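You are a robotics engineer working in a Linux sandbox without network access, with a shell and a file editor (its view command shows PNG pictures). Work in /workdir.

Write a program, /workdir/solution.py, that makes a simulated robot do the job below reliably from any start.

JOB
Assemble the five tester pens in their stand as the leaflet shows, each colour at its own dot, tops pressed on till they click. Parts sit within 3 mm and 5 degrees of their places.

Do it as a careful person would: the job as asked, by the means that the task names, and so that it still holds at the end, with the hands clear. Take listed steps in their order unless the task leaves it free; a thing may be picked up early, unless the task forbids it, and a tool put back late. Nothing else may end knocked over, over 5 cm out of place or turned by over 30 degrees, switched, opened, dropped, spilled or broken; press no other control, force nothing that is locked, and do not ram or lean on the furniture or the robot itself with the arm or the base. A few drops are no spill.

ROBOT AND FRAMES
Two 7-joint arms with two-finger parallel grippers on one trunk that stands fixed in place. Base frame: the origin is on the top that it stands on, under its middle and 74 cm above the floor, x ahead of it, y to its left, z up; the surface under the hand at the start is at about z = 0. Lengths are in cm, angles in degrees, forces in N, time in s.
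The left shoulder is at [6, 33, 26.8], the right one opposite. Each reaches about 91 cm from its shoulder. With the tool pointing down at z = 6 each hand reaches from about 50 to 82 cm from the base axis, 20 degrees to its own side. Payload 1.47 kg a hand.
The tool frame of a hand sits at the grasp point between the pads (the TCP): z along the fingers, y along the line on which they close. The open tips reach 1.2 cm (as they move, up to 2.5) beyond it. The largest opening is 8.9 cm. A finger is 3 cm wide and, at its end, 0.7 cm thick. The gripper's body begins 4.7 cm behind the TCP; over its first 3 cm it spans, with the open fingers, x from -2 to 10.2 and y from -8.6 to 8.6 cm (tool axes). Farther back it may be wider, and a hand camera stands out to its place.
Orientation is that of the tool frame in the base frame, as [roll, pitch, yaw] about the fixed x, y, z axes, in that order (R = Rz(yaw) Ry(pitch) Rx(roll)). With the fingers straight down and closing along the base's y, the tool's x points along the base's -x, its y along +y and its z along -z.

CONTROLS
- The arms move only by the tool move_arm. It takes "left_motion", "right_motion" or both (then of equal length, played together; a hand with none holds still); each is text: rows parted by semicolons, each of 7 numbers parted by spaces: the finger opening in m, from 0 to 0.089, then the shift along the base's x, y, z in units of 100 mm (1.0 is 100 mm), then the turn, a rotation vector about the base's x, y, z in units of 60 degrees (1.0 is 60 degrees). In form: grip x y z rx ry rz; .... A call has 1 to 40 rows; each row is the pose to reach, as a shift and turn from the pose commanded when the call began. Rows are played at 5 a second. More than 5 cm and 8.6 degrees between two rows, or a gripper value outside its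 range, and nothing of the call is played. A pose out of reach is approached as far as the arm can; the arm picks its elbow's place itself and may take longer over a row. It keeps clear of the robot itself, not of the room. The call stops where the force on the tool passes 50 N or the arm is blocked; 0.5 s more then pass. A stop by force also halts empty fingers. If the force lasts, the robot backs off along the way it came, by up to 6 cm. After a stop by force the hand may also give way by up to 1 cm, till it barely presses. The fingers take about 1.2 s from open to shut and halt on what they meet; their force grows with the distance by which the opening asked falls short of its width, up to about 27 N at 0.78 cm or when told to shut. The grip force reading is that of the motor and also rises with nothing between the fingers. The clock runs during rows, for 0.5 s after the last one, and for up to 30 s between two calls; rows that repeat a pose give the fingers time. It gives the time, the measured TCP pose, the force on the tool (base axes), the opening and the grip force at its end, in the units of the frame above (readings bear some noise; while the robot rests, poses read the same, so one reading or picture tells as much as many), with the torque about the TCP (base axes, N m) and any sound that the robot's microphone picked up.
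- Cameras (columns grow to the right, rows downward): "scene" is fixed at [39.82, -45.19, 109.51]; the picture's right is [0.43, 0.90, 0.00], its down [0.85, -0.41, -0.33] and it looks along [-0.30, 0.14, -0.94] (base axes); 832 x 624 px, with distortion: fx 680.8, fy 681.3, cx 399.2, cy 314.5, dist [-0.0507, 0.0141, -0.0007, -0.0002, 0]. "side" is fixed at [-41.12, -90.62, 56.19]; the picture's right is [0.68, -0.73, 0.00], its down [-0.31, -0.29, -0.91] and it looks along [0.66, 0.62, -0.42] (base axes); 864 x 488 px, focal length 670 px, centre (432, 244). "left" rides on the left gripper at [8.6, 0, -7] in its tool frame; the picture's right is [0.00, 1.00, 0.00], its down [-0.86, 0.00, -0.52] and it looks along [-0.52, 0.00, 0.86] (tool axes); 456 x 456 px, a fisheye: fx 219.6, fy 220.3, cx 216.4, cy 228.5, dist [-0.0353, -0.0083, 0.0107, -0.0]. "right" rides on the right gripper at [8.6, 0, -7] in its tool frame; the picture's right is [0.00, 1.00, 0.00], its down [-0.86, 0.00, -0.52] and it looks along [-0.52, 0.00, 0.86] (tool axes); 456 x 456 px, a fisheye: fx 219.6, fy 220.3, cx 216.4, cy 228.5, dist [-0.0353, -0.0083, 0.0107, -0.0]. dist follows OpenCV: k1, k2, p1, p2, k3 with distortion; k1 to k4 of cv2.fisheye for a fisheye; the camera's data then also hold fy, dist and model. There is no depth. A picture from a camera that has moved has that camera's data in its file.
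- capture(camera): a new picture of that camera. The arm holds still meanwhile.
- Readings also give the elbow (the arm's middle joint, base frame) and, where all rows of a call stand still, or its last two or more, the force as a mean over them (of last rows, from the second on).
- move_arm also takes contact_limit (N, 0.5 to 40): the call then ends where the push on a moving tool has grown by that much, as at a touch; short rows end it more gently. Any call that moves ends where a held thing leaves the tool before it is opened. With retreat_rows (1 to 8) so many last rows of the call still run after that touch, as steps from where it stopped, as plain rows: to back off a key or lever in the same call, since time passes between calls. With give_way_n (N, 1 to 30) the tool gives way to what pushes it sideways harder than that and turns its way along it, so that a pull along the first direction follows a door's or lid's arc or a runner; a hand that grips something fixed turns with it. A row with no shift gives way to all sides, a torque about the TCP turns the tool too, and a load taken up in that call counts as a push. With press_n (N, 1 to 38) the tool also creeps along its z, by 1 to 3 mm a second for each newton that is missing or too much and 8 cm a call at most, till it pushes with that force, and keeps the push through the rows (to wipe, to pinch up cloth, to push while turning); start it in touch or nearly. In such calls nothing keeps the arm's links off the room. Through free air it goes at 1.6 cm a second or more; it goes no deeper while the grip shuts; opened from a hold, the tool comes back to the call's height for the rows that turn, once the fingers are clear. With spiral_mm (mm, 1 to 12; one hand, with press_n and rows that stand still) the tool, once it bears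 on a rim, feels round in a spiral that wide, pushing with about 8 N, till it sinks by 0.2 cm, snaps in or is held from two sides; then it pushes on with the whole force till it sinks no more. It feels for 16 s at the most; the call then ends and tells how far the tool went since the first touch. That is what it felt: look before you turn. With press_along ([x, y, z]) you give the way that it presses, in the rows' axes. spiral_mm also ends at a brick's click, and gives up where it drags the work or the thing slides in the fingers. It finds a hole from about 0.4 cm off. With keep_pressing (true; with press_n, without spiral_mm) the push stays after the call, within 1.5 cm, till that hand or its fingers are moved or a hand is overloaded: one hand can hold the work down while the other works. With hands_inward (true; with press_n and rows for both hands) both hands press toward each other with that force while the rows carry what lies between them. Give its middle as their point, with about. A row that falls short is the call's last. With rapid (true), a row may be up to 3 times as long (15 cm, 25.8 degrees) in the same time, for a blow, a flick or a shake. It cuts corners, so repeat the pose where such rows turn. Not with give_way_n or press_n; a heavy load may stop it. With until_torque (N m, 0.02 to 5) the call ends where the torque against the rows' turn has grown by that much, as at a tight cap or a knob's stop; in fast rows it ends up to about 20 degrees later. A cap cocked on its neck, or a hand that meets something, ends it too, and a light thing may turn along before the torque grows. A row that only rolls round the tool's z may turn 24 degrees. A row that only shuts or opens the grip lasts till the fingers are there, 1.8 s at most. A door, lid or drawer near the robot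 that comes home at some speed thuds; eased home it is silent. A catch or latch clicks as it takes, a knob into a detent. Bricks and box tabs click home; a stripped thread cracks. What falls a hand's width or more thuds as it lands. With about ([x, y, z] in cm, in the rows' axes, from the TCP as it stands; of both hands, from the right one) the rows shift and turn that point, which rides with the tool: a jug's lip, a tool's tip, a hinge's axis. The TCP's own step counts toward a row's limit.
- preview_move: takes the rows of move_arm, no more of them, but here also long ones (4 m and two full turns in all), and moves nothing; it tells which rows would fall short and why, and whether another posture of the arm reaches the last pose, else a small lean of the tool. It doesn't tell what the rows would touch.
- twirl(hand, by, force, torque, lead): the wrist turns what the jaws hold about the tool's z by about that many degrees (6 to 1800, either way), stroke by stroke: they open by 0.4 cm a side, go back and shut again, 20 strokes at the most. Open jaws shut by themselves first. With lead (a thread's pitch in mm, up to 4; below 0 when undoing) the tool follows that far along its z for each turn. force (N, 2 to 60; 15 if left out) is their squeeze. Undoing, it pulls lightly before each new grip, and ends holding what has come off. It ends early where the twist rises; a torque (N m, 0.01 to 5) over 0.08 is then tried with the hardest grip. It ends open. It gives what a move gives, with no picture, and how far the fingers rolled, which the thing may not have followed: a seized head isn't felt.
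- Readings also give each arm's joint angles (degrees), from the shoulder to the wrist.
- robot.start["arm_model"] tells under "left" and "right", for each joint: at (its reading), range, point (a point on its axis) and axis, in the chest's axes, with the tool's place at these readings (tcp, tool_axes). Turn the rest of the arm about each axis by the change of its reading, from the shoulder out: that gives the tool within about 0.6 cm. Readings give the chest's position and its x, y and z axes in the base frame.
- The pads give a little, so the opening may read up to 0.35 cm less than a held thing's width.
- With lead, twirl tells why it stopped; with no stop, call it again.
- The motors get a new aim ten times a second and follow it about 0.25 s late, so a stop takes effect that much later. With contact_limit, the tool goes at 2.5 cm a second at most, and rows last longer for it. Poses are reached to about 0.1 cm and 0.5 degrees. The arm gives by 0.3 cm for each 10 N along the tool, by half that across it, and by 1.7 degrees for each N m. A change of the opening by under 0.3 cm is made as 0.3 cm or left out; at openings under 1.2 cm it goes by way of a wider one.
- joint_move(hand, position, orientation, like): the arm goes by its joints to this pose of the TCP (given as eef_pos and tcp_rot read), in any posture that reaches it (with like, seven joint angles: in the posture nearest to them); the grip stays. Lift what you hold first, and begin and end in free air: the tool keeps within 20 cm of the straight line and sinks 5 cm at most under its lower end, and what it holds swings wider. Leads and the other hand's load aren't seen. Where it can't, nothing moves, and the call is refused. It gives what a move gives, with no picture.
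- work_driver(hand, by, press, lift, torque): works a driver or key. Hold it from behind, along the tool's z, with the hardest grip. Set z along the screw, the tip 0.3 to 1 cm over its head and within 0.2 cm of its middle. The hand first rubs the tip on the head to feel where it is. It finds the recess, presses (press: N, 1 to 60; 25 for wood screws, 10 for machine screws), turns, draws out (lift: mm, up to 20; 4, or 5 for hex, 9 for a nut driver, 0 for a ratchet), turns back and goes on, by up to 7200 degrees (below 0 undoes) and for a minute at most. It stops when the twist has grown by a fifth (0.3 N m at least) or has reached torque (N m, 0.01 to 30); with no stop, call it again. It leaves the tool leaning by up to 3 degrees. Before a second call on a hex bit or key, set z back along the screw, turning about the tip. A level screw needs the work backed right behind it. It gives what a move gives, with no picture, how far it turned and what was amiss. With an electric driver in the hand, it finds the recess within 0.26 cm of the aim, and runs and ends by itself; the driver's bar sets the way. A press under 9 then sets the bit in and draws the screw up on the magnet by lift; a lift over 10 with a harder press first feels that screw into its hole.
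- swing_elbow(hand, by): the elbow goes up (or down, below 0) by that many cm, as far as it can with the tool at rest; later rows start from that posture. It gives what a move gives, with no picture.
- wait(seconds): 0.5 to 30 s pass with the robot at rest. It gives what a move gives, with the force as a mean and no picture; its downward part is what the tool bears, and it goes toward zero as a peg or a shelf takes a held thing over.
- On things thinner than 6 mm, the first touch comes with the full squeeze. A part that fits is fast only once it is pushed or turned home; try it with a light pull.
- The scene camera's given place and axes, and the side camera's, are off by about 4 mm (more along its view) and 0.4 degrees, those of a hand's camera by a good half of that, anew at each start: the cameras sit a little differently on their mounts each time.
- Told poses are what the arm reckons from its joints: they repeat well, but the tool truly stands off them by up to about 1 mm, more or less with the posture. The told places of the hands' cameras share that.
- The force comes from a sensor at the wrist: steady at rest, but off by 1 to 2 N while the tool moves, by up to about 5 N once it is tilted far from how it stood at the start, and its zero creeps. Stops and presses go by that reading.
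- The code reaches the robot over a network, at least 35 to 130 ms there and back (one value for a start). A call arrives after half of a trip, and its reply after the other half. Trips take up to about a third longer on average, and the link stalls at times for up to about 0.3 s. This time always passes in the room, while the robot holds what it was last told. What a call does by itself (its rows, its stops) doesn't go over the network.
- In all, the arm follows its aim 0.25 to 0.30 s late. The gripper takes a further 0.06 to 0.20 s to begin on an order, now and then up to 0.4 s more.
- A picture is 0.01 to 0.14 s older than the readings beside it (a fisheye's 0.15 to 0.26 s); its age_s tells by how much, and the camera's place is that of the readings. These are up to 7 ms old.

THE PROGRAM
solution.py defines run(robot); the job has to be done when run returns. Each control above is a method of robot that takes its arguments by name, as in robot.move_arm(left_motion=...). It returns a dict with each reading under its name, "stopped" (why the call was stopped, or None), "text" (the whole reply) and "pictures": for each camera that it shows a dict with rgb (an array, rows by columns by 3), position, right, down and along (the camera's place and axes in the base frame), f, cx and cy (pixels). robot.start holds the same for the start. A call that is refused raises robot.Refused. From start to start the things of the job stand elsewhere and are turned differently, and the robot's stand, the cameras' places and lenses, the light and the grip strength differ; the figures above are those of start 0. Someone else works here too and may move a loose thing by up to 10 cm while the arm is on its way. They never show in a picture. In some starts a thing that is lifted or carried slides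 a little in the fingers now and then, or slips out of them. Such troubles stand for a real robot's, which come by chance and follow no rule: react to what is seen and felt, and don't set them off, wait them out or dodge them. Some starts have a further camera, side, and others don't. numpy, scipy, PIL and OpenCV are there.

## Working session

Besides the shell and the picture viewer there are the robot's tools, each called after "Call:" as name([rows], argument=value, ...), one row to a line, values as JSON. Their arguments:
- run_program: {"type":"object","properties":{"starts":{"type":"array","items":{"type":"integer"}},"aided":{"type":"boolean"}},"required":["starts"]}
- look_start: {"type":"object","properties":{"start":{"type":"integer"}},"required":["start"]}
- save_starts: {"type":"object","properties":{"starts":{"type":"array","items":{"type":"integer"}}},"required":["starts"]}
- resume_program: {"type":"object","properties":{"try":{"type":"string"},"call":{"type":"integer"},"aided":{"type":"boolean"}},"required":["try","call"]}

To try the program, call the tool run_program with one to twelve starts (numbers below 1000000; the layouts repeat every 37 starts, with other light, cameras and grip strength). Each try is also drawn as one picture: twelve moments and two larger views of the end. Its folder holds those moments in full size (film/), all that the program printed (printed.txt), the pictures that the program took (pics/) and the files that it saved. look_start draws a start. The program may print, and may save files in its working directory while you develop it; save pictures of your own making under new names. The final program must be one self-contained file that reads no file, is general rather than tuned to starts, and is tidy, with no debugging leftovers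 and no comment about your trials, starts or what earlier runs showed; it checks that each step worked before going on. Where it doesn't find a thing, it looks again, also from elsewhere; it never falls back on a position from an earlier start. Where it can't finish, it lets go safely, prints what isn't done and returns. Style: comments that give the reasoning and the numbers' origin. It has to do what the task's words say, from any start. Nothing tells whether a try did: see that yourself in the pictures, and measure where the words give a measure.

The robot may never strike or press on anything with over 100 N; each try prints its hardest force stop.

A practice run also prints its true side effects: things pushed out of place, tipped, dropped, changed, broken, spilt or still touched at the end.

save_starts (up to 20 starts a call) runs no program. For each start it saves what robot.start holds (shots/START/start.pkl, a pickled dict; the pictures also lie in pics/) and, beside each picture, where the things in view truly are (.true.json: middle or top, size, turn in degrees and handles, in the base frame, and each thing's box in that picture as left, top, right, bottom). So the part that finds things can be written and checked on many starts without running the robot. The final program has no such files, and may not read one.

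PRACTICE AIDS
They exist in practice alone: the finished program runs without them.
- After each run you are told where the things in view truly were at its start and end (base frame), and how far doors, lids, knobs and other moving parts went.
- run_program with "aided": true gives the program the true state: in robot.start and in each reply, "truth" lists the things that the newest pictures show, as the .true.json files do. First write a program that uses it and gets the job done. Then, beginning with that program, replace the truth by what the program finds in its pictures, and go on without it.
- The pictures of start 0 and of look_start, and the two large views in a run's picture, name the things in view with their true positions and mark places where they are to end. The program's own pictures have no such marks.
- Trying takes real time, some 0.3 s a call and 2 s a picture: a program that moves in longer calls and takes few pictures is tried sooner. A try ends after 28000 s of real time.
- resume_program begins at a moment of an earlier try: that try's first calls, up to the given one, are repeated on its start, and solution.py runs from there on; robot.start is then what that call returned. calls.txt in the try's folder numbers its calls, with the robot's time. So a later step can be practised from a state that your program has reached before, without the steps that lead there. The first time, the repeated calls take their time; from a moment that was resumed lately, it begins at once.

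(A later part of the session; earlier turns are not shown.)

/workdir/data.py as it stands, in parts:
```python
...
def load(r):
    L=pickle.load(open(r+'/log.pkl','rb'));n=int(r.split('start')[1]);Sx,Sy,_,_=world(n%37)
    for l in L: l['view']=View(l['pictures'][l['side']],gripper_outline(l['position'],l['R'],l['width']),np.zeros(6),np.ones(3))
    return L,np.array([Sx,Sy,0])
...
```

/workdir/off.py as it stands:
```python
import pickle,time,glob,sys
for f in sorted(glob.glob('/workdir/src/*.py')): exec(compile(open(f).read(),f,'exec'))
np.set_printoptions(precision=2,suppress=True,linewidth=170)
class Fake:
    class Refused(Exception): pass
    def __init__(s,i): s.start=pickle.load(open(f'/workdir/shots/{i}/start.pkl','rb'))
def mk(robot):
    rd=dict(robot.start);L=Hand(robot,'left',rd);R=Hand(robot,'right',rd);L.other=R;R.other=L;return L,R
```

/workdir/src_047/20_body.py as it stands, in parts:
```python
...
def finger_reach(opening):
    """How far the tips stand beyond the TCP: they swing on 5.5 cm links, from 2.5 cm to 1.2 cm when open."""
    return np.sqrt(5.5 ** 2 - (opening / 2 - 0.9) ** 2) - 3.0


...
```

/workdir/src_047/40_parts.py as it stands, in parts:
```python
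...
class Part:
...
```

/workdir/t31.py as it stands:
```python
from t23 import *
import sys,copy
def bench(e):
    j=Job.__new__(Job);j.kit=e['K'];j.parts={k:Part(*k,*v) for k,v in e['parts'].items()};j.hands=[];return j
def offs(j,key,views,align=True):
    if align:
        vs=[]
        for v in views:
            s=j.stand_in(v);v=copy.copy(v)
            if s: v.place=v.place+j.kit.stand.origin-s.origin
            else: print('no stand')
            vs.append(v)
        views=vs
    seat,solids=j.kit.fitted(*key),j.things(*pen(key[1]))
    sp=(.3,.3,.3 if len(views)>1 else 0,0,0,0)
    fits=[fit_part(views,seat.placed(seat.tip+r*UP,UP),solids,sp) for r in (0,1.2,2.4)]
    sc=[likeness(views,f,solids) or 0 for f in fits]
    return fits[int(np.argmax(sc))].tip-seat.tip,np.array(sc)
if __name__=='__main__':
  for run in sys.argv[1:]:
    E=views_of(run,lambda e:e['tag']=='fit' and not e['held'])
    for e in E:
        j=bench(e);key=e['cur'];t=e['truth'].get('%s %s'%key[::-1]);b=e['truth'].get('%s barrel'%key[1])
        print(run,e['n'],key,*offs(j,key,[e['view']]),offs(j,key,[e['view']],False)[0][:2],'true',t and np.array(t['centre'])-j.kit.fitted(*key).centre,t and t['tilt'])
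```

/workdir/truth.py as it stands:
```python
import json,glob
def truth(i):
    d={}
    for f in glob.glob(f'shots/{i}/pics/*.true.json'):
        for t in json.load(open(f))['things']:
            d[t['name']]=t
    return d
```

Call:
run_program(starts=[124,134,135,137,138,140,142,145,146,147], aided=true)

```text
start 124: the program ran to its end; ended at 1102 s after 679 calls; force stops 0; side effects: none; picture: runs/049_start124/film.png
truly, at the start (base frame, cm): black pen barrel middle [31.9, 27.4, 2.7], turned -90.0 degrees; bare black refill middle [35.5, -16.4, 6.6], turned -90.0 degrees; blue pen barrel middle [31.9, 40.0, 2.7], turned -90.0 degrees; bare blue refill middle [35.5, -28.8, 6.6], turned -90.0 degrees; red pen barrel middle [31.9, 31.6, 2.7], turned -90.0 degrees; bare red refill middle [35.5, -20.4, 6.6], turned -90.0 degrees; green pen barrel middle [31.9, 23.2, 2.7], turned -90.0 degrees; bare green refill middle [35.5, -12.2, 6.6], turned -90.0 degrees; orange pen barrel middle [31.9, 35.8, 2.7], turned -90.0 degrees; bare orange refill middle [35.5, -24.7, 6.6], turned -90.0 degrees; black pen top middle [32.4, -19.8, 1.5], turned 42.0 degrees; blue pen top middle [24.2, -21.5, 1.5], turned 50.0 degrees; red pen top middle [24.2, -29.6, 1.5], turned -43.0 degrees; green pen top middle [27.6, -12.1, 3.5], turned -90.0 degrees; orange pen top middle [24.4, -17.9, 1.5], turned 33.0 degrees; tester pen leaflet middle [57.5, 10.5, 13.3], turned -85.0 degrees
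truly, at the end (base frame, cm): black pen barrel middle [31.6, 13.9, 7.4], turned 124.0 degrees; bare black refill middle [31.6, 13.9, 6.9], turned -68.0 degrees; blue pen barrel middle [31.6, 9.7, 7.4], turned 106.0 degrees; bare blue refill middle [31.6, 9.7, 6.9], turned -41.0 degrees; red pen barrel middle [31.6, 5.6, 7.4], turned -88.0 degrees; bare red refill middle [31.6, 5.6, 6.9], turned -77.0 degrees; green pen barrel middle [31.7, 1.3, 7.4], turned -63.0 degrees; bare green refill middle [31.7, 1.3, 6.9], turned -76.0 degrees; orange pen barrel middle [31.7, -2.8, 7.4], turned -68.0 degrees; bare orange refill middle [31.7, -2.9, 6.9], turned -79.0 degrees; black pen top middle [31.6, 13.9, 14.3], turned 90.0 degrees; blue pen top middle [31.6, 9.7, 14.3], turned -52.0 degrees; red pen top middle [31.6, 5.6, 14.3], turned -139.0 degrees; green pen top middle [31.7, 1.3, 14.3], turned -51.0 degrees; orange pen top middle [31.7, -2.8, 14.3], turned -170.0 degrees
  #468 join r [36.56, -31.43, 14.01] F [-0.5, -0.2, -1.2] w 0.44 ['heard: thud', 'stopped (right hand): the held thing left the tool; the commanded pose is now the measured one']
Setback: the right arm was stopped on its way
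  #468 join r [36.56, -31.43, 14.01] F [-0.5, -0.2, -1.2] w 0.44 ['heard: thud', 'stopped 
Setback: the blue top slipped from the fingers
  #469 search top blue
  #611 HELD off black top [-0.07  0.03 -0.01] tilt 102
END missing [] n 679 cpu 70

start 134: the program ran to its end; ended at 967 s after 567 calls; force stops 0; side effects: none; picture: runs/049_start134/film.png
truly, at the start (base frame, cm): black pen barrel middle [21.9, 27.4, 2.7], turned -90.0 degrees; bare black refill middle [25.5, -16.3, 6.6], turned -90.0 degrees; blue pen barrel middle [21.9, 40.0, 2.7], turned -90.0 degrees; bare blue refill middle [25.5, -28.8, 6.6], turned -90.0 degrees; red pen barrel middle [21.9, 31.6, 2.7], turned -90.0 degrees; bare red refill middle [25.5, -20.4, 6.6], turned -90.0 degrees; green pen barrel middle [21.9, 23.2, 2.7], turned -90.0 degrees; bare green refill middle [25.5, -12.1, 6.6], turned -90.0 degrees; orange pen barrel middle [21.9, 35.8, 2.7], turned -90.0 degrees; bare orange refill middle [25.5, -24.6, 6.6], turned -90.0 degrees; black pen top middle [20.7, -19.2, 1.5], turned 7.0 degrees; blue pen top middle [22.7, -24.5, 1.5], turned -23.0 degrees; red pen top middle [19.8, -31.8, 1.5], turned -94.0 degrees; green pen top middle [17.6, -12.1, 3.5], turned -90.0 degrees; orange pen top middle [17.6, -16.3, 3.5], turned -90.0 degrees; tester pen leaflet middle [46.5, 6.5, 13.3], turned -87.0 degrees
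truly, at the end (base frame, cm): black pen barrel middle [21.6, 14.0, 7.4], turned 112.0 degrees; bare black refill middle [21.6, 14.0, 6.9], turned -68.0 degrees; blue pen barrel middle [21.6, 9.8, 7.4], turned 137.0 degrees; bare blue refill middle [21.5, 9.8, 6.9], turned -54.0 degrees; red pen barrel middle [21.5, 5.5, 7.4], turned 114.0 degrees; bare red refill middle [21.6, 5.5, 6.9], turned -73.0 degrees; green pen barrel middle [21.5, 1.4, 7.4], turned 113.0 degrees; bare green refill middle [21.6, 1.4, 6.9], turned -78.0 degrees; orange pen barrel middle [21.6, -2.8, 7.4], turned 113.0 degrees; bare orange refill middle [21.6, -2.8, 6.9], turned -78.0 degrees; black pen top middle [21.5, 14.0, 14.3], turned 49.0 degrees; blue pen top middle [21.6, 9.8, 14.3], turned 48.0 degrees; red pen top middle [21.5, 5.5, 14.3], turned 64.0 degrees; green pen top middle [21.5, 1.4, 14.3], turned 90.0 degrees; orange pen top middle [21.6, -2.8, 14.3], turned 132.0 degrees
END missing [] n 567 cpu 64

start 135: the program ran to its end; ended at 1086 s after 609 calls; force stops 0; side effects: none; picture: runs/049_start135/film.png
truly, at the start (base frame, cm): black pen barrel middle [21.9, 27.4, 2.7], turned -90.0 degrees; bare black refill middle [25.5, -16.3, 6.6], turned -90.0 degrees; blue pen barrel middle [21.9, 40.0, 2.7], turned -90.0 degrees; bare blue refill middle [25.5, -28.8, 6.6], turned -90.0 degrees; red pen barrel middle [21.9, 31.6, 2.7], turned -90.0 degrees; bare red refill middle [25.5, -20.4, 6.6], turned -90.0 degrees; green pen barrel middle [21.9, 23.2, 2.7], turned -90.0 degrees; bare green refill middle [25.5, -12.1, 6.6], turned -90.0 degrees; orange pen barrel middle [21.9, 35.8, 2.7], turned -90.0 degrees; bare orange refill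 middle [25.5, -24.6, 6.6], turned -90.0 degrees; black pen top middle [20.2, -20.6, 1.5], turned -22.0 degrees; blue pen top middle [22.8, -26.2, 1.5], turned -57.0 degrees; red pen top middle [21.7, -30.0, 1.5], turned 171.0 degrees; green pen top middle [17.6, -12.1, 3.5], turned -90.0 degrees; orange pen top middle [17.6, -16.3, 3.5], turned -90.0 degrees; tester pen leaflet middle [45.9, 6.4, 13.3], turned -84.0 degrees
truly, at the end (base frame, cm): black pen barrel middle [21.6, 14.0, 7.4], turned 121.0 degrees; bare black refill middle [21.6, 14.0, 6.9], turned -69.0 degrees; blue pen barrel middle [21.6, 9.7, 7.4], turned 114.0 degrees; bare blue refill middle [21.6, 9.7, 6.9], turned -76.0 degrees; red pen barrel middle [21.7, 5.5, 7.4], turned 113.0 degrees; bare red refill middle [21.7, 5.5, 6.9], turned -72.0 degrees; green pen barrel middle [21.6, 1.4, 7.4], turned 113.0 degrees; bare green refill middle [21.6, 1.4, 6.9], turned -79.0 degrees; orange pen barrel middle [21.7, -2.8, 7.4], turned 113.0 degrees; bare orange refill middle [21.6, -2.8, 6.9], turned -79.0 degrees; black pen top middle [21.6, 14.0, 14.3], turned -2.0 degrees; blue pen top middle [21.6, 9.7, 14.3], turned 112.0 degrees; red pen top middle [21.7, 5.5, 14.3], turned 92.0 degrees; green pen top middle [21.6, 1.4, 14.3], turned -92.0 degrees; orange pen top middle [21.7, -2.8, 14.3], turned -162.0 degrees
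#455 push l [ 8.5  0.  90.   0.1] [ 0.  -3.9] f 4 c3.2 gone 3.9
#472 push l [ 5.5  0.  90.   0.1] [ 0.  -3.4] f 4 c1.8 gone 3.4
  #560 REFUSED left 
END missing [] n 609 cpu 80

start 137: the program ran to its end; ended at 947 s after 546 calls; force stops 0; side effects: none; picture: runs/049_start137/film.png
truly, at the start (base frame, cm): black pen barrel middle [26.9, 7.4, 2.7], turned -90.0 degrees; bare black refill middle [30.5, -36.3, 6.6], turned -90.0 degrees; blue pen barrel middle [26.9, 20.0, 2.7], turned -90.0 degrees; bare blue refill middle [30.5, -48.8, 6.6], turned -90.0 degrees; red pen barrel middle [26.9, 11.6, 2.7], turned -90.0 degrees; bare red refill middle [30.5, -40.4, 6.6], turned -90.0 degrees; green pen barrel middle [26.9, 3.2, 2.7], turned -90.0 degrees; bare green refill middle [30.5, -32.1, 6.6], turned -90.0 degrees; orange pen barrel middle [26.9, 15.8, 2.7], turned -90.0 degrees; bare orange refill middle [30.5, -44.6, 6.6], turned -90.0 degrees; black pen top middle [22.6, -40.5, 3.5], turned -90.0 degrees; blue pen top middle [22.6, -44.7, 3.5], turned -90.0 degrees; red pen top middle [32.0, -56.4, 0.6], turned 105.0 degrees; green pen top middle [22.6, -32.1, 3.5], turned -90.0 degrees; orange pen top middle [26.8, -37.5, 1.5], turned 153.0 degrees; tester pen leaflet middle [51.0, -4.8, 13.3], turned -95.0 degrees
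truly, at the end (base frame, cm): black pen barrel middle [26.6, -6.1, 7.4], turned 114.0 degrees; bare black refill middle [26.6, -6.1, 6.9], turned -58.0 degrees; blue pen barrel middle [26.6, -10.3, 7.4], turned 111.0 degrees; bare blue refill middle [26.6, -10.3, 6.9], turned -38.0 degrees; red pen barrel middle [26.7, -14.6, 7.4], turned -112.0 degrees; bare red refill middle [26.6, -14.6, 6.9], turned -55.0 degrees; green pen barrel middle [26.6, -18.6, 7.4], turned -116.0 degrees; bare green refill middle [26.6, -18.6, 6.9], turned -60.0 degrees; orange pen barrel middle [26.6, -23.0, 7.4], turned 114.0 degrees; bare orange refill middle [26.7, -23.0, 6.9], turned -55.0 degrees; black pen top middle [26.6, -6.1, 14.3], turned -123.0 degrees; blue pen top middle [26.6, -10.3, 14.3], turned -162.0 degrees; red pen top middle [26.7, -14.6, 14.3], turned 79.0 degrees; green pen top middle [26.6, -18.6, 14.3], turned -43.0 degrees; orange pen top middle [26.6, -23.0, 14.3], turned -87.0 degrees
  #518 seat top orange 3 [ 0.07 -0.15  0.01] true [-0.03 -0.1   0.01]
  #518 straighten top orange
  #544 seat top orange 3 [ 0.11 -0.13 -0.04] true [-0.03 -0.1   0.01]
END missing [] n 546 cpu 53

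start 138: the program ran to its end; ended at 807 s after 493 calls; force stops 0; side effects: none; picture: runs/049_start138/film.png
truly, at the start (base frame, cm): black pen barrel middle [26.9, 2.4, 2.7], turned -90.0 degrees; bare black refill middle [30.5, -41.3, 6.6], turned -90.0 degrees; blue pen barrel middle [26.9, 15.0, 2.7], turned -90.0 degrees; bare blue refill middle [30.5, -53.8, 6.6], turned -90.0 degrees; red pen barrel middle [26.9, 6.6, 2.7], turned -90.0 degrees; bare red refill middle [30.5, -45.4, 6.6], turned -90.0 degrees; green pen barrel middle [26.9, -1.8, 2.7], turned -90.0 degrees; bare green refill middle [30.5, -37.1, 6.6], turned -90.0 degrees; orange pen barrel middle [26.9, 10.8, 2.7], turned -90.0 degrees; bare orange refill middle [30.5, -49.6, 6.6], turned -90.0 degrees; black pen top middle [25.3, -45.7, 1.5], turned 13.0 degrees; blue pen top middle [22.6, -49.7, 3.5], turned -90.0 degrees; red pen top middle [19.2, -61.1, 0.6], turned -69.0 degrees; green pen top middle [22.6, -37.1, 3.5], turned -90.0 degrees; orange pen top middle [22.6, -41.3, 3.5], turned -90.0 degrees; tester pen leaflet middle [50.4, -19.7, 13.3], turned -93.0 degrees
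truly, at the end (base frame, cm): black pen barrel middle [26.6, -11.1, 7.4], turned 115.0 degrees; bare black refill middle [26.7, -11.1, 6.9], turned -51.0 degrees; blue pen barrel middle [26.6, -15.3, 7.4], turned -127.0 degrees; bare blue refill middle [26.6, -15.2, 6.9], turned -31.0 degrees; red pen barrel middle [26.6, -19.5, 7.4], turned -158.0 degrees; bare red refill middle [26.7, -19.5, 6.9], turned -55.0 degrees; green pen barrel middle [26.7, -23.7, 7.4], turned -147.0 degrees; bare green refill middle [26.7, -23.7, 6.9], turned -68.0 degrees; orange pen barrel middle [26.6, -27.9, 7.4], turned -157.0 degrees; bare orange refill middle [26.6, -27.9, 6.9], turned 66.0 degrees; black pen top middle [26.6, -11.1, 14.3], turned 118.0 degrees; blue pen top middle [26.6, -15.3, 14.3], turned -156.0 degrees; red pen top middle [26.6, -19.5, 14.3], turned -21.0 degrees; green pen top middle [26.7, -23.7, 14.3], turned -66.0 degrees; orange pen top middle [26.6, -27.9, 14.3], turned -71.0 degrees
  #270 HELD off orange refill [-0.36 -0.12 -0.04] tilt 20
  #355 GLANCE orange top [-0.31  0.12  0.  ] [ 0.19 -0.29  0.  ] tilt 0
END missing [] n 493 cpu 43

start 140: the program ran to its end; ended at 1009 s after 571 calls; force stops 0; side effects: none; picture: runs/049_start140/film.png
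truly, at the start (base frame, cm): black pen barrel middle [31.9, 27.4, 2.7], turned -90.0 degrees; bare black refill middle [35.5, -16.3, 6.6], turned -90.0 degrees; blue pen barrel middle [31.9, 40.0, 2.7], turned -90.0 degrees; bare blue refill middle [35.5, -28.8, 6.6], turned -90.0 degrees; red pen barrel middle [31.9, 31.6, 2.7], turned -90.0 degrees; bare red refill middle [35.5, -20.4, 6.6], turned -90.0 degrees; green pen barrel middle [31.9, 23.2, 2.7], turned -90.0 degrees; bare green refill middle [35.5, -12.1, 6.6], turned -90.0 degrees; orange pen barrel middle [31.9, 35.8, 2.7], turned -90.0 degrees; bare orange refill middle [35.5, -24.6, 6.6], turned -90.0 degrees; black pen top middle [31.2, -18.1, 1.5], turned -41.0 degrees; blue pen top middle [25.0, -25.7, 1.5], turned -3.0 degrees; red pen top middle [24.3, -29.4, 1.5], turned -38.0 degrees; green pen top middle [27.6, -12.1, 3.5], turned -90.0 degrees; orange pen top middle [24.9, -13.7, 1.5], turned 2.0 degrees; tester pen leaflet middle [53.5, 10.8, 13.3], turned -87.0 degrees
truly, at the end (base frame, cm): black pen barrel middle [31.6, 14.0, 7.4], turned 151.0 degrees; bare black refill middle [31.6, 14.0, 6.9], turned -72.0 degrees; blue pen barrel middle [31.7, 9.8, 7.4], turned 126.0 degrees; bare blue refill middle [31.7, 9.7, 6.9], turned -30.0 degrees; red pen barrel middle [31.5, 5.5, 7.4], turned 121.0 degrees; bare red refill middle [31.5, 5.6, 6.9], turned -84.0 degrees; green pen barrel middle [31.6, 1.4, 7.4], turned 111.0 degrees; bare green refill middle [31.6, 1.4, 6.9], turned -81.0 degrees; orange pen barrel middle [31.7, -2.9, 7.4], turned 113.0 degrees; bare orange refill middle [31.7, -2.9, 6.9], turned -78.0 degrees; black pen top middle [31.6, 14.0, 14.3], turned 78.0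 degrees; blue pen top middle [31.7, 9.8, 14.3], turned -146.0 degrees; red pen top middle [31.5, 5.5, 14.3], turned -142.0 degrees; green pen top middle [31.6, 1.4, 14.3], turned -39.0 degrees; orange pen top middle [31.7, -2.9, 14.3], turned -109.0 degrees
END missing [] n 571 cpu 59

start 142: the program ran to its end; ended at 1936 s after 1005 calls; force stops 0; side effects: none; picture: runs/049_start142/film.png
truly, at the start (base frame, cm): black pen barrel middle [21.9, 27.4, 2.7], turned -90.0 degrees; bare black refill middle [25.5, -16.3, 6.6], turned -90.0 degrees; blue pen barrel middle [21.9, 40.0, 2.7], turned -90.0 degrees; bare blue refill middle [25.5, -28.8, 6.6], turned -90.0 degrees; red pen barrel middle [21.9, 31.6, 2.7], turned -90.0 degrees; bare red refill middle [25.5, -20.4, 6.6], turned -90.0 degrees; green pen barrel middle [21.9, 23.2, 2.7], turned -90.0 degrees; bare green refill middle [25.5, -12.1, 6.6], turned -90.0 degrees; orange pen barrel middle [21.9, 35.8, 2.7], turned -90.0 degrees; bare orange refill middle [25.5, -24.6, 6.6], turned -90.0 degrees; black pen top middle [17.6, -20.5, 3.5], turned -90.0 degrees; blue pen top middle [22.0, -22.3, 1.5], turned 48.0 degrees; red pen top middle [24.9, -32.2, 1.5], turned 78.0 degrees; green pen top middle [17.6, -12.1, 3.5], turned -90.0 degrees; orange pen top middle [17.6, -16.3, 3.5], turned -90.0 degrees; tester pen leaflet middle [45.6, 3.5, 13.3], turned -90.0 degrees
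truly, at the end (base frame, cm): black pen barrel middle [21.5, 13.9, 7.4], turned 158.0 degrees; bare black refill middle [21.5, 13.9, 6.9], turned -78.0 degrees; blue pen barrel middle [21.6, 9.7, 7.4], turned 116.0 degrees; bare blue refill middle [21.6, 9.7, 6.9], turned -75.0 degrees; red pen barrel middle [21.7, 5.6, 7.4], turned 113.0 degrees; bare red refill middle [21.7, 5.6, 6.9], turned -74.0 degrees; green pen barrel middle [21.6, 1.3, 7.4], turned 156.0 degrees; bare green refill middle [21.6, 1.3, 6.9], turned -81.0 degrees; orange pen barrel middle [21.6, -2.9, 7.4], turned 112.0 degrees; bare orange refill middle [21.7, -2.8, 6.9], turned -80.0 degrees; black pen top middle [21.6, 13.9, 14.3], turned -60.0 degrees; blue pen top middle [18.9, 47.9, 0.6], turned 20.0 degrees; red pen top middle [21.7, 5.6, 14.3], turned 66.0 degrees; green pen top middle [21.6, 1.3, 14.3], turned -57.0 degrees; orange pen top middle [21.6, -2.9, 14.3], turned -75.0 degrees
Setback: no hand gets to the place for the part that it holds
  #449 move l [21.48, -22.61, 11.56] F [0.5, -0.7, 0.5] w 1.24 []
Setback: no hand gets to the place for the part that it holds
END missing [('top', 'blue')] n 1005 cpu 301

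start 145: the program ran to its end; ended at 1040 s after 603 calls; force stops 0; side effects: none; picture: runs/049_start145/film.png
truly, at the start (base frame, cm): black pen barrel middle [21.9, 7.4, 2.7], turned -90.0 degrees; bare black refill middle [25.5, -36.4, 6.6], turned -90.0 degrees; blue pen barrel middle [21.9, 20.0, 2.7], turned -90.0 degrees; bare blue refill middle [25.5, -48.8, 6.6], turned -90.0 degrees; red pen barrel middle [21.9, 11.6, 2.7], turned -90.0 degrees; bare red refill middle [25.5, -40.4, 6.6], turned -90.0 degrees; green pen barrel middle [21.9, 3.2, 2.7], turned -90.0 degrees; bare green refill middle [25.5, -32.2, 6.6], turned -90.0 degrees; orange pen barrel middle [21.9, 15.8, 2.7], turned -90.0 degrees; bare orange refill middle [25.5, -44.7, 6.6], turned -90.0 degrees; black pen top middle [17.6, -40.5, 3.5], turned -90.0 degrees; blue pen top middle [22.6, -47.1, 1.5], turned -24.0 degrees; red pen top middle [14.9, -52.8, 1.5], turned 52.0 degrees; green pen top middle [17.6, -32.1, 3.5], turned -90.0 degrees; orange pen top middle [17.6, -36.3, 3.5], turned -90.0 degrees; sign post middle [9.8, -86.7, 7.0], turned -90.0 degrees
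truly, at the end (base frame, cm): black pen barrel middle [21.6, -6.0, 7.4], turned 114.0 degrees; bare black refill middle [21.6, -6.0, 6.9], turned -15.0 degrees; blue pen barrel middle [21.6, -10.3, 7.4], turned 110.0 degrees; bare blue refill middle [21.5, -10.2, 6.9], turned -88.0 degrees; red pen barrel middle [21.6, -14.5, 7.4], turned 116.0 degrees; bare red refill middle [21.6, -14.5, 6.9], turned -61.0 degrees; green pen barrel middle [21.7, -18.6, 7.4], turned 112.0 degrees; bare green refill middle [21.7, -18.6, 6.9], turned -66.0 degrees; orange pen barrel middle [21.7, -22.9, 7.4], turned 120.0 degrees; bare orange refill middle [21.6, -22.9, 6.9], turned -17.0 degrees; black pen top middle [21.6, -6.0, 14.3], turned -179.0 degrees; blue pen top middle [21.6, -10.3, 14.3], turned -24.0 degrees; red pen top middle [21.6, -14.5, 14.3], turned -59.0 degrees; green pen top middle [21.7, -18.6, 14.3], turned -115.0 degrees; orange pen top middle [21.7, -22.9, 14.3], turned -111.0 degrees
  #474 join r [17.46, -55.79, 10.91] F [-0.4, -0.2, 0.1] w 0.0 ['stopped (right hand): the held thing left the tool; the commanded pose is now the measured one']
Setback: the right arm was stopped on its way
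  #474 join r [17.46, -55.79, 10.91] F [-0.4, -0.2, 0.1] w 0.0 ['stopped (right hand): the
Setback: the red top slipped from the fingers
  #475 search top red
  #485 other posture [ -2. -85. -67. 130.  88.  22. -38.] [-12. -59. -74. 131. 101.  46. -35.]
  #551 move r [27.4, 26.94, 10.79] F [0.4, -0.6, 0.5] w 0.0 ['stopped in row 1 (right hand): the held thing left the tool; the commanded pose is now the measured one']
Setback: the right hand was stopped short
  #551 move r [27.4, 26.94, 10.79] F [0.4, -0.6, 0.5] w 0.0 ['stopped in row 1 (right hand
Setback: the red top slipped from the fingers
  #552 search top red
END missing [] n 603 cpu 90

start 146: the program ran to its end; ended at 1093 s after 656 calls; force stops 0; side effects: none; picture: runs/049_start146/film.png
truly, at the start (base frame, cm): black pen barrel middle [21.9, 27.4, 2.7], turned -90.0 degrees; bare black refill middle [25.5, -16.3, 6.6], turned -90.0 degrees; blue pen barrel middle [21.9, 40.0, 2.7], turned -90.0 degrees; bare blue refill middle [25.5, -28.8, 6.6], turned -90.0 degrees; red pen barrel middle [21.9, 31.6, 2.7], turned -90.0 degrees; bare red refill middle [25.5, -20.4, 6.6], turned -90.0 degrees; green pen barrel middle [21.9, 23.2, 2.7], turned -90.0 degrees; bare green refill middle [25.5, -12.1, 6.6], turned -90.0 degrees; orange pen barrel middle [21.9, 35.8, 2.7], turned -90.0 degrees; bare orange refill middle [25.5, -24.6, 6.6], turned -90.0 degrees; black pen top middle [21.2, -22.9, 1.5], turned 88.0 degrees; blue pen top middle [17.6, -24.7, 3.5], turned -90.0 degrees; red pen top middle [22.8, -26.9, 1.5], turned -3.0 degrees; green pen top middle [17.6, -12.1, 3.5], turned -90.0 degrees; orange pen top middle [14.9, -14.8, 1.5], turned 3.0 degrees; tester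 pen leaflet middle [46.7, 11.2, 13.3], turned -89.0 degrees
truly, at the end (base frame, cm): black pen barrel middle [21.6, 14.0, 7.4], turned 111.0 degrees; bare black refill middle [21.7, 14.0, 6.9], turned -82.0 degrees; blue pen barrel middle [21.6, 9.7, 7.4], turned 134.0 degrees; bare blue refill middle [21.6, 9.7, 6.9], turned -68.0 degrees; red pen barrel middle [21.6, 5.5, 7.4], turned 116.0 degrees; bare red refill middle [21.7, 5.5, 6.9], turned -78.0 degrees; green pen barrel middle [21.6, 1.4, 7.4], turned 123.0 degrees; bare green refill middle [21.6, 1.3, 6.9], turned -86.0 degrees; orange pen barrel middle [21.6, -2.9, 7.4], turned 124.0 degrees; bare orange refill middle [21.7, -2.9, 6.9], turned -87.0 degrees; black pen top middle [21.6, 14.0, 14.3], turned 51.0 degrees; blue pen top middle [21.6, 9.7, 14.3], turned -150.0 degrees; red pen top middle [21.6, 5.5, 14.3], turned 167.0 degrees; green pen top middle [21.6, 1.4, 14.3], turned 9.0 degrees; orange pen top middle [21.6, -2.9, 14.3], turned -73.0 degrees
#62 survey misses [('top', 'green')]
  #344 search top green
END missing [] n 656 cpu 81

start 147: the program ran to its end; ended at 1008 s after 588 calls; force stops 0; side effects: none; picture: runs/049_start147/film.png
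truly, at the start (base frame, cm): black pen barrel middle [26.9, 7.4, 2.7], turned -90.0 degrees; bare black refill middle [30.5, -36.3, 6.6], turned -90.0 degrees; blue pen barrel middle [26.9, 20.0, 2.7], turned -90.0 degrees; bare blue refill middle [30.5, -48.8, 6.6], turned -90.0 degrees; red pen barrel middle [26.9, 11.6, 2.7], turned -90.0 degrees; bare red refill middle [30.5, -40.4, 6.6], turned -90.0 degrees; green pen barrel middle [26.9, 3.2, 2.7], turned -90.0 degrees; bare green refill middle [30.5, -32.1, 6.6], turned -90.0 degrees; orange pen barrel middle [26.9, 15.8, 2.7], turned -90.0 degrees; bare orange refill middle [30.5, -44.6, 6.6], turned -90.0 degrees; black pen top middle [25.7, -41.0, 1.5], turned -1.0 degrees; blue pen top middle [19.8, -48.0, 1.5], turned -15.0 degrees; red pen top middle [26.8, -54.8, 0.6], turned 157.0 degrees; green pen top middle [22.6, -32.1, 3.5], turned -90.0 degrees; orange pen top middle [19.7, -35.9, 1.5], turned -15.0 degrees; blue letter tile middle [8.8, -83.9, 4.1], turned -90.0 degrees
truly, at the end (base frame, cm): black pen barrel middle [26.5, -6.1, 7.4], turned 123.0 degrees; bare black refill middle [26.5, -6.1, 6.9], turned -91.0 degrees; blue pen barrel middle [26.6, -10.3, 7.4], turned 122.0 degrees; bare blue refill middle [26.6, -10.3, 6.9], turned -24.0 degrees; red pen barrel middle [26.5, -14.5, 7.4], turned -115.0 degrees; bare red refill middle [26.6, -14.5, 6.9], turned -171.0 degrees; green pen barrel middle [26.6, -18.7, 7.4], turned -129.0 degrees; bare green refill middle [26.5, -18.7, 6.9], turned -71.0 degrees; orange pen barrel middle [26.6, -22.9, 7.4], turned 109.0 degrees; bare orange refill middle [26.6, -22.8, 6.9], turned -37.0 degrees; black pen top middle [26.5, -6.1, 14.3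], turned -52.0 degrees; blue pen top middle [26.6, -10.3, 14.3], turned 76.0 degrees; red pen top middle [26.5, -14.5, 14.3], turned 120.0 degrees; green pen top middle [26.6, -18.7, 14.3], turned -57.0 degrees; orange pen top middle [26.6, -22.9, 14.3], turned -64.0 degrees
  #547 move r [24.44, -57.63, 8.86] F [0.5, 0.0, -1.6] w 0.0 ['stopped in row 2 (right hand): the held thing left the tool; the commanded pose is now the measured one']
Setback: the right hand was stopped short
  #547 move r [24.44, -57.63, 8.86] F [0.5, 0.0, -1.6] w 0.0 ['stopped in row 2 (right han
Setback: the black top slipped from the fingers
  #548 search top black
END missing [] n 588 cpu 63
```

```bash
cd /workdir; grep -E 'set_opening (take|let_go)' runs/049_start142/all.txt | awk '{print $1,$3,$4,$5,$6,$11,$12,$15}' | tail -42 | paste - - ; for r in runs/04[5-9]*; do grep -B12 "held thing left" $r/all.txt | grep -E 'set_opening take|held thing' | cut -c1-75 | sed "s|^|$(basename $r)|"; done; cat runs/04[5-9]*/all.txt | grep 'set_opening take' | awk '{w=$12; b=(w<0.7?"thin":w<1.0?"0.7-1":w<1.2?"1-1.2":w<1.35?"1.2-1.35":w<3?"1.35-3":"end"); n[b]++} END {for(k in n) print k,n[k]}'
```

```text
#648 r [19.09, 47.47, 2.98] w 1.24 take	#652 r [19.17, 47.5, 2.88] w 2.23 let_go
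#663 r [19.16, 47.45, 2.97] w 1.24 take	#667 r [19.19, 47.54, 2.87] w 2.23 let_go
#678 r [19.09, 47.5, 3.03] w 1.24 take	#685 r [19.2, 47.5, 3.01] w 2.23 let_go
#696 r [19.2, 47.4, 3.02] w 1.24 take	#700 r [19.23, 47.5, 2.98] w 2.23 let_go
#713 r [19.16, 47.57, 2.95] w 1.24 take	#717 r [19.15, 47.57, 2.86] w 2.23 let_go
#729 r [19.11, 47.57, 3.03] w 1.24 take	#735 r [19.23, 47.55, 2.92] w 2.23 let_go
#746 r [19.11, 47.45, 2.97] w 1.24 take	#750 r [19.19, 47.46, 2.97] w 2.23 let_go
#761 r [19.12, 47.43, 2.95] w 1.24 take	#766 r [19.15, 47.45, 2.88] w 2.23 let_go
#777 r [19.12, 47.39, 3.01] w 1.24 take	#781 r [19.24, 47.39, 3.01] w 2.23 let_go
#794 r [19.15, 47.39, 2.99] w 1.24 take	#798 r [19.18, 47.5, 2.85] w 2.23 let_go
#812 r [19.12, 47.43, 2.92] w 1.24 take	#817 r [19.21, 47.43, 2.92] w 2.23 let_go
#831 r [19.02, 47.35, 2.98] w 1.24 take	#839 r [19.17, 47.46, 2.9] w 2.23 let_go
#850 r [18.95, 47.33, 2.95] w 1.24 take	#856 r [19.19, 47.41, 2.95] w 2.23 let_go
#867 r [19.1, 47.45, 3.0] w 1.24 take	#871 r [19.15, 47.52, 3.03] w 2.23 let_go
#882 r [19.03, 47.57, 2.93] w 1.24 take	#886 r [19.12, 47.59, 2.94] w 2.23 let_go
#900 r [19.11, 47.38, 2.97] w 1.24 take	#905 r [19.15, 47.44, 2.95] w 2.23 let_go
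#919 r [19.07, 47.38, 3.0] w 1.24 take	#924 r [19.23, 47.49, 2.98] w 2.23 let_go
#935 r [19.1, 47.49, 2.95] w 1.24 take	#940 r [19.11, 47.49, 2.87] w 2.23 let_go
#951 r [19.05, 47.41, 2.94] w 1.24 take	#956 r [19.18, 47.37, 2.94] w 2.23 let_go
#967 r [19.11, 47.35, 3.01] w 1.24 take	#971 r [19.12, 47.4, 3.0] w 2.23 let_go
#982 r [19.02, 47.38, 2.95] w 1.24 take	#987 r [19.2, 47.44, 2.86] w 2.23 let_go
046_start126  #490 move r [26.58, -46.53, 3.7] F [-0.2, -0.4, 0.1] w 1.23 ['stopped in 
047_start129  #510 move r [26.59, -39.82, 3.75] F [-0.1, -0.6, 1.0] w 3.48 [] set_openi
047_start129  #512 join r [26.12, -52.07, 11.26] F [-0.3, -2.4, 1.1] w 0.0 ['stopped (r
047_start130  #404 move r [23.27, -51.05, 2.73] F [0.0, 0.3, 0.1] w 3.6 [] set_opening 
047_start130  #406 join r [19.75, -52.85, 10.71] F [0.1, 0.2, -0.1] w 0.0 ['stopped (ri
048_start116  #500 move r [24.41, 28.03, 3.06] F [0.8, -0.8, -0.1] w 1.23 [] set_openin
048_start116  #501 move r [24.34, 28.07, 10.57] F [0.7, -1.1, 0.4] w 0.36 ['stopped in 
049_start124  #466 move r [28.95, -37.62, 3.02] F [-0.4, -1.0, 0.1] w 1.23 [] set_openi
049_start124  #468 join r [36.56, -31.43, 14.01] F [-0.5, -0.2, -1.2] w 0.44 ['heard: t
049_start145  #472 move r [14.89, -52.75, 3.8] F [0.1, -0.2, 0.5] w 3.6 [] set_opening 
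049_start145  #474 join r [17.46, -55.79, 10.91] F [-0.4, -0.2, 0.1] w 0.0 ['stopped (r
049_start145  #544 move r [14.84, -55.29, 2.75] F [0.4, -0.7, 0.5] w 3.6 [] set_opening
049_start145  #551 move r [27.4, 26.94, 10.79] F [0.4, -0.6, 0.5] w 0.0 ['stopped in ro
049_start147  #544 move r [26.63, -41.04, 3.74] F [0.2, -0.3, -1.7] w 3.6 [] set_openin
049_start147  #547 move r [24.44, -57.63, 8.86] F [0.5, 0.0, -1.6] w 0.0 ['stopped in r
1.35-3 30
end 69
1.2-1.35 318
1-1.2 193
thin 237
```

```bash
cd /workdir; cat > t55.py <<'P'
from t31 import *
import glob,os,re
rows=[]
for r in sorted(glob.glob('runs/04[5-9]_*')):
    L=open(r+'/all.txt').read().split('\n');E=pickle.load(open(r+'/log.pkl','rb'))
    for i,l in enumerate(L):
        m=re.match(r' *#(\d+) move . (\[.*?\]) F .* w ([\d.]+) .*set_opening take',l)
        if m and float(m[3])>1.35:
            n=int(m[1]);g=[e for e in E if e['n']<n and e['tag']=='glance'][-1]
            t=g['truth'].get('%s %s'%g['cur'][::-1]);nxt=[]
            for x in L[i+1:]:
                nxt.append(x)
                if 'set_opening' in x: break
            if not t or len(nxt)<2: continue
            w=float(m[3]);c=(np.array(t['centre'])-eval(m[2]))@g['R'];P=Part(*g['cur'],*g['parts'][g['cur']])
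            rows.append((any('held thing' in x for x in nxt),1.5-abs(c[0]),finger_reach(w)-c[2],w,np.degrees(np.arccos(-g['R'][2,2])),np.degrees(np.arccos(abs(P.axis@g['R'][:,1]))),os.path.basename(r)[-3:]))
for x in sorted(rows,key=lambda x:(x[0],min(x[1],x[2])))[::1]:
    if x[0] or min(x[1:3])<.75 or x[3]<3: print('slip %d side %.2f depth %.2f w %.2f lean %.0f slant %.0f %s'%x)
print(len(rows),np.percentile([min(x[1:3]) for x in rows],[10,50,90]))
P
OMP_NUM_THREADS=1 python3 t55.py | paste - - 
```

```text
slip 0 side -24.97 depth -0.99 w 2.07 lean 10 slant 88 143	slip 0 side -24.14 depth -1.24 w 2.41 lean 10 slant 79 143
slip 0 side -0.31 depth -8.30 w 2.28 lean 38 slant 90 136	slip 0 side -2.35 depth -8.27 w 2.31 lean 30 slant 90 141
slip 0 side -1.14 depth -7.58 w 2.28 lean 30 slant 90 141	slip 0 side 0.82 depth -7.44 w 2.31 lean 38 slant 90 141
slip 0 side 0.69 depth -7.41 w 2.24 lean 38 slant 90 141	slip 0 side 0.08 depth -6.95 w 2.31 lean 30 slant 90 141
slip 0 side 0.10 depth -6.08 w 2.28 lean 22 slant 90 136	slip 0 side -6.05 depth -2.51 w 2.27 lean 22 slant 90 131
slip 0 side 1.35 depth -6.04 w 2.31 lean 30 slant 90 141	slip 0 side 0.33 depth -6.03 w 2.26 lean 22 slant 90 143
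slip 0 side -5.37 depth -5.96 w 2.20 lean 10 slant 84 136	slip 0 side 0.71 depth -5.81 w 2.29 lean 22 slant 90 143
slip 0 side -2.55 depth -5.58 w 2.00 lean 10 slant 88 136	slip 0 side -2.04 depth -5.53 w 2.00 lean 10 slant 89 136
slip 0 side 1.29 depth -5.50 w 2.32 lean 22 slant 90 136	slip 0 side -1.86 depth -5.47 w 2.00 lean 10 slant 89 136
slip 0 side 0.06 depth -5.36 w 2.32 lean 30 slant 90 131	slip 0 side 0.13 depth -5.30 w 2.24 lean 30 slant 90 131
slip 0 side 0.17 depth -5.28 w 2.32 lean 30 slant 90 131	slip 0 side -5.14 depth -2.78 w 2.32 lean 22 slant 90 131
slip 0 side -4.96 depth -2.83 w 2.27 lean 22 slant 90 131	slip 0 side -4.78 depth -3.17 w 2.27 lean 22 slant 90 131
slip 0 side -1.78 depth -4.47 w 2.00 lean 0 slant 89 139	slip 0 side -4.35 depth -4.46 w 2.00 lean 0 slant 89 143
slip 0 side 0.47 depth -0.31 w 2.87 lean 10 slant 14 141	slip 0 side 0.69 depth 0.01 w 3.61 lean 10 slant 14 111
slip 0 side 0.83 depth 0.01 w 2.32 lean 38 slant 90 132	slip 0 side 0.99 depth 0.07 w 3.60 lean 10 slant 1 114
slip 0 side 0.83 depth 0.09 w 3.59 lean 10 slant 13 116	slip 0 side 0.99 depth 0.11 w 3.60 lean 10 slant 3 139
slip 0 side 0.90 depth 0.14 w 3.59 lean 10 slant 13 129	slip 0 side 1.04 depth 0.14 w 3.60 lean 10 slant 0 139
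slip 0 side 1.23 depth 0.16 w 3.60 lean 10 slant 1 139	slip 0 side 0.16 depth 0.39 w 3.59 lean 25 slant 13 116
slip 0 side 0.32 depth 0.17 w 1.55 lean 40 slant 61 144	slip 0 side 1.16 depth 0.18 w 3.56 lean 10 slant 18 147
slip 0 side 1.40 depth 0.18 w 3.60 lean 10 slant 1 139	slip 0 side 0.46 depth 0.19 w 1.84 lean 25 slant 59 136
slip 0 side 1.05 depth 0.21 w 3.60 lean 18 slant 0 139	slip 0 side 1.02 depth 0.21 w 3.60 lean 18 slant 0 139
slip 0 side 1.25 depth 0.21 w 3.60 lean 10 slant 2 138	slip 0 side 1.21 depth 0.21 w 3.59 lean 10 slant 2 128
slip 0 side 0.86 depth 0.21 w 3.65 lean 18 slant 12 144	slip 0 side 0.63 depth 0.23 w 3.59 lean 25 slant 15 143
slip 0 side 1.46 depth 0.23 w 3.60 lean 10 slant 1 130	slip 0 side 0.68 depth 0.24 w 3.64 lean 18 slant 3 139
slip 0 side 1.47 depth 0.24 w 3.60 lean 10 slant 6 133	slip 0 side 1.43 depth 0.25 w 3.60 lean 10 slant 1 139
slip 0 side 1.37 depth 0.25 w 3.60 lean 10 slant 0 139	slip 0 side 0.64 depth 0.25 w 3.64 lean 18 slant 7 118
slip 0 side 0.67 depth 0.25 w 3.60 lean 18 slant 5 130	slip 0 side 1.06 depth 0.25 w 3.60 lean 18 slant 0 139
slip 0 side 1.02 depth 0.27 w 3.60 lean 10 slant 2 139	slip 0 side 0.91 depth 0.27 w 3.63 lean 10 slant 5 135
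slip 0 side 0.28 depth 0.38 w 3.59 lean 25 slant 3 129	slip 0 side 0.52 depth 0.28 w 3.60 lean 25 slant 14 141
slip 0 side 0.29 depth 0.37 w 3.60 lean 25 slant 13 141	slip 0 side 1.38 depth 0.30 w 3.60 lean 10 slant 1 139
slip 0 side 0.30 depth 0.46 w 3.59 lean 32 slant 14 116	slip 0 side 1.21 depth 0.31 w 3.60 lean 10 slant 1 127
slip 0 side 0.66 depth 0.32 w 3.60 lean 10 slant 15 123	slip 0 side 0.75 depth 0.32 w 3.59 lean 18 slant 1 128
slip 0 side 0.38 depth 0.34 w 3.60 lean 32 slant 15 147	slip 0 side 0.79 depth 0.35 w 3.59 lean 10 slant 12 143
slip 0 side 0.36 depth 0.35 w 3.60 lean 32 slant 1 120	slip 0 side 0.38 depth 0.41 w 3.61 lean 0 slant 2 125
slip 0 side 0.38 depth 0.43 w 3.60 lean 0 slant 3 140	slip 0 side 0.70 depth 0.38 w 3.56 lean 10 slant 14 125
slip 0 side 1.07 depth 0.39 w 3.60 lean 0 slant 7 134	slip 0 side 0.40 depth 0.53 w 3.60 lean 0 slant 4 133
slip 0 side 1.25 depth 0.40 w 3.55 lean 0 slant 21 117	slip 0 side 0.45 depth 0.40 w 3.56 lean 18 slant 15 147
slip 0 side 0.79 depth 0.41 w 3.60 lean 0 slant 12 117	slip 0 side 0.51 depth 0.41 w 3.60 lean 0 slant 3 146
slip 0 side 0.49 depth 0.41 w 3.59 lean 10 slant 12 143	slip 0 side 1.46 depth 0.42 w 3.60 lean 0 slant 7 136
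slip 0 side 0.47 depth 0.43 w 3.58 lean 0 slant 4 115	slip 0 side 0.68 depth 0.43 w 3.46 lean 0 slant 24 133
slip 0 side 0.59 depth 0.43 w 3.56 lean 0 slant 17 111	slip 0 side 1.15 depth 0.45 w 3.61 lean 0 slant 6 135
slip 0 side 0.49 depth 0.45 w 3.60 lean 0 slant 2 140	slip 0 side 1.08 depth 0.46 w 3.56 lean 0 slant 15 113
slip 0 side 0.74 depth 0.47 w 3.47 lean 0 slant 38 131	slip 0 side 0.57 depth 0.47 w 3.55 lean 0 slant 19 143
slip 0 side 0.76 depth 0.47 w 3.60 lean 0 slant 3 146	slip 0 side 0.91 depth 0.47 w 3.60 lean 0 slant 11 127
slip 0 side 0.71 depth 0.47 w 3.35 lean 0 slant 28 114	slip 0 side 0.81 depth 0.49 w 3.47 lean 0 slant 24 126
slip 0 side 1.08 depth 0.50 w 3.55 lean 0 slant 13 131	slip 0 side 0.71 depth 0.52 w 3.52 lean 0 slant 19 145
slip 0 side 1.06 depth 0.52 w 3.58 lean 0 slant 4 115	slip 0 side 0.84 depth 0.52 w 3.60 lean 0 slant 12 142
slip 1 side 0.96 depth 0.06 w 3.60 lean 10 slant 1 147	slip 1 side 0.48 depth 0.08 w 3.60 lean 10 slant 15 130
slip 1 side 0.81 depth 0.12 w 3.60 lean 10 slant 1 145	slip 1 side 1.00 depth 0.24 w 3.48 lean 10 slant 24 129
slip 1 side 0.75 depth 0.25 w 3.60 lean 18 slant 13 145	99 [-6.05  0.23  0.46]
```

```bash
cd /workdir; ls runs/049_start142/state_* | sed 's/.*state_//' | tr '\n' ' ' | cut -c1-300; cat tw.py | head -40; grep -n "restore" t*.py | head -3; sed -n '/#44[0-9] /p;/#4[5-9][0-9] /p' runs/049_start142/all.txt | grep -v travel | cut -c1-110 | head -24
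```

```text
231.pkl 246.pkl 263.pkl 280.pkl 299.pkl 321.pkl 339.pkl 343.pkl 346.pkl 366.pkl 385.pkl 404.pkl 409.pkl 430.pkl 434.pkl 455.pkl 458.pkl 478.pkl 487.pkl 503.pkl 506.pkl 539.pkl 556.pkl 559.pkl 574.pkl 577.pkl 589.pkl 592.pkl 605.pkl 608.pkl 621.pkl 624.pkl 638.pkl 641.pkl 653.pkl 656.pkl 668.pkl 671.
# truth-based world for offline tests
from off import *
from truth import truth
def world(i):
    t=truth(i)
    bl=[v for k,v in t.items() if 'barrel' in k];rf=[v for k,v in t.items() if 'refill' in k]
    Sx=np.median([v['centre'][0] for v in bl])-1.1 if bl else np.median([v['centre'][0] for v in rf])-4.7
    off={'blue':34.5,'orange':30.3,'red':26.1,'black':21.9,'green':17.7}
    Sy=np.median([v['centre'][1]-off[v['name'].split()[0]] for v in bl])
    I=np.eye(3)
    fix=dict(table=Box([0,0,-5],I,[400,400,10]),board=Box([Sx+.2,Sy,0.45],I,[15.5,75,0.9]),stand=Box([Sx,Sy,3.4],I,[7,23,5]),
      block=Box([Sx+4.7,Sy-26,3.15],I,[3.6,21,4.5]),rack=Box([Sx-3.2,Sy-26,1.7],I,[3.5,20.8,1.6]),
      rail1=Box([Sx+1.1-3.2,Sy+26.1,1.75],I,[1.2,21,1.7]),rail2=Box([Sx+1.1+3.2,Sy+26.1,1.75],I,[1.2,21,1.7]))
    parts={}
    for k,v in t.items():
        w=k.split()
        if 'barrel' in k: parts['barrel',w[0]]=Part('barrel',w[0],np.array(v['centre'])-[5.9,0,0],[1,0,0])
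        elif 'refill' in k: parts['refill',w[1]]=Part('refill',w[1],np.array(v['centre'])-[0,0,5.25],[0,0,1])
        elif 'pen top' in k:
            a=UP if v['tilt']<20 else heading(v['yaw']+90)
            parts['top',w[0]]=Part('top',w[0],np.array(v['centre'])-1.8*a,a)
    return Sx,Sy,fix,parts
  #444 move l [21.51, -22.64, 5.57] F [0.4, -0.6, 0.8] w 2.95 [] reach lower [76.7, 32.7, -2.6, 101.5, 1.9, 45
  #445 move l [21.52, -22.63, 5.55] F [0.4, -0.7, 0.9] w 2.95 [] aim lower [76.7, 32.8, -2.6, 101.6, 1.9, 45.8
  #446 move l [21.42, -22.61, 5.42] F [0.5, -0.6, 0.7] w 2.95 [] aim lower [76.8, 32.8, -2.5, 101.7, 1.9, 45.6
  #447 move l [21.46, -22.55, 3.54] F [0.2, -0.6, 0.7] w 2.95 [] lower take [76.6, 34.7, -2.4, 102.1, 1.9, 43.
  #448 move l [21.46, -22.55, 3.54] F [0.2, -0.7, 0.8] w 1.24 [] set_opening take [76.6, 34.7, -2.4, 102.1, 1.
  #449 move l [21.48, -22.61, 11.56] F [0.5, -0.7, 0.5] w 1.24 [] take f [76.4, 27.2, -2.3, 99.4, 1.2, 53.5, 6
  #450 move l [21.5, -22.59, 19.55] F [0.7, -0.8, 0.6] w 1.24 [] recover f [78.1, 22.2, -4.3, 93.4, 1.8, 64.6,
  #452 move l [21.48, -22.61, 8.48] F [0.3, -0.7, 0.6] w 1.24 [] reach set_down [77.3, 29.8, -3.3, 100.9, 2.1,
  #453 move l [21.46, -22.61, 3.54] F [0.4, -0.7, 1.4] w 1.24 ['stopped in row 18 (left hand): the force on th
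  #454 move l [21.46, -22.61, 3.53] F [0.4, -0.7, 0.9] w 3.01 [] set_opening let_go [77.0, 34.8, -2.8, 102.0, 
  #455 move l [21.45, -22.54, 11.5] F [0.4, -1.2, 0.8] w 3.01 [] let_go set_down [76.8, 27.1, -2.8, 99.8, 1.5,
  #459 move l [17.55, -18.38, 10.29] F [0.4, -1.0, 0.7] w 2.0 [] set_opening visit [75.4, 13.4, 3.7, 127.2, -2
  #465 move l [21.61, -22.72, 5.44] F [0.4, -1.1, 0.7] w 2.0 [] reach lower [44.3, 38.9, 35.3, 100.4, -28.5, 4
  #466 move l [21.59, -22.62, 3.52] F [0.5, -1.1, 0.7] w 2.0 [] lower take [44.9, 40.7, 34.2, 100.8, -29.8, 47
  #467 move l [21.57, -22.62, 3.52] F [0.5, -1.1, 0.6] w 1.24 [] set_opening take [44.9, 40.7, 34.2, 100.8, -2
  #468 move l [21.58, -22.58, 11.58] F [0.3, -1.0, 0.5] w 1.24 [] take f [41.9, 33.1, 38.9, 98.9, -24.4, 56.5,
  #475 move l [19.09, 47.73, 7.67] F [0.2, -1.0, 0.8] w 1.24 [] reach set_down [38.4, -32.9, -67.5, 158.2, 134
  #476 move l [19.06, 47.83, 2.6] F [0.2, -0.8, 1.7] w 1.24 ['stopped in row 19 (left hand): the force on the 
  #477 move l [19.06, 47.83, 2.6] F [0.4, -1.1, 0.8] w 2.2 [] set_opening let_go [53.6, -24.7, -85.3, 160.5, 1
  #478 move l [19.04, 47.76, 10.55] F [0.0, -1.4, 0.4] w 2.2 [] let_go set_down [34.4, -37.7, -61.1, 156.6, 13
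  #488 move l [25.04, 48.06, 9.45] F [0.1, -1.6, 1.1] w 2.2 [] set_opening visit [-69.2, -25.2, 40.2, 159.4, 7
  #492 move l [26.27, 48.06, 4.83] F [0.2, -1.8, 1.2] w 2.2 [] reach lower [-64.4, -17.4, 35.3, 165.6, 6.8, 37
  #493 move l [26.23, 48.1, 2.89] F [0.3, -1.7, 1.2] w 2.2 [] lower take [-67.2, -12.0, 37.3, 166.1, 2.6, 31.6
  #494 move l [26.23, 48.11, 2.89] F [0.3, -1.8, 1.1] w 1.24 [] set_opening take [-67.2, -12.0, 37.3, 166.1, 2
```

```bash
cd /workdir; cat st.py | head -30; cat off.py | head -30
```

```text
import glob,re,collections,sys
S=collections.defaultdict(list)
for f in sorted(glob.glob('runs/0*/printed.txt')):
    if int(f[5:8])<int(sys.argv[1]): continue
    L=open(f).read().split('\n')
    for i,l in enumerate(L):
        m=re.match(r'#(\d+) take top (\w+) (\w) \[(.*?)\] c(\S+)/\S+ op (\S+)',l)
        if not m: continue
        st=m.group(4).split();res='ok'
        for n in L[i+1:]:
            if re.match(r'#\d+ (take|push|stage)|END',n): break
            if 'closed to' in n: res='MISS';break
            if 'slipped' in n: res='SLIP';break
            if 'met some' in n: res='MET';break
            if 'no way in' in n: res='NOWAY';break
        key=('sq',st[0],st[2]) if len(st)==3 else ('loose','end' if float(m.group(6))>3.6 else 'side','%d'%abs(float(st[1])))
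        S[key].append(res if res=='ok' else res+':'+f[5:8]+f[14:-12]+'#'+m.group(1))
for k in sorted(S): print(k,S[k].count('ok'),[r for r in S[k] if r!='ok'])
import pickle,time,glob,sys
for f in sorted(glob.glob('/workdir/src/*.py')): exec(compile(open(f).read(),f,'exec'))
np.set_printoptions(precision=2,suppress=True,linewidth=170)
class Fake:
    class Refused(Exception): pass
    def __init__(s,i): s.start=pickle.load(open(f'/workdir/shots/{i}/start.pkl','rb'))
def mk(robot):
    rd=dict(robot.start);L=Hand(robot,'left',rd);R=Hand(robot,'right',rd);L.other=R;R.other=L;return L,R
```

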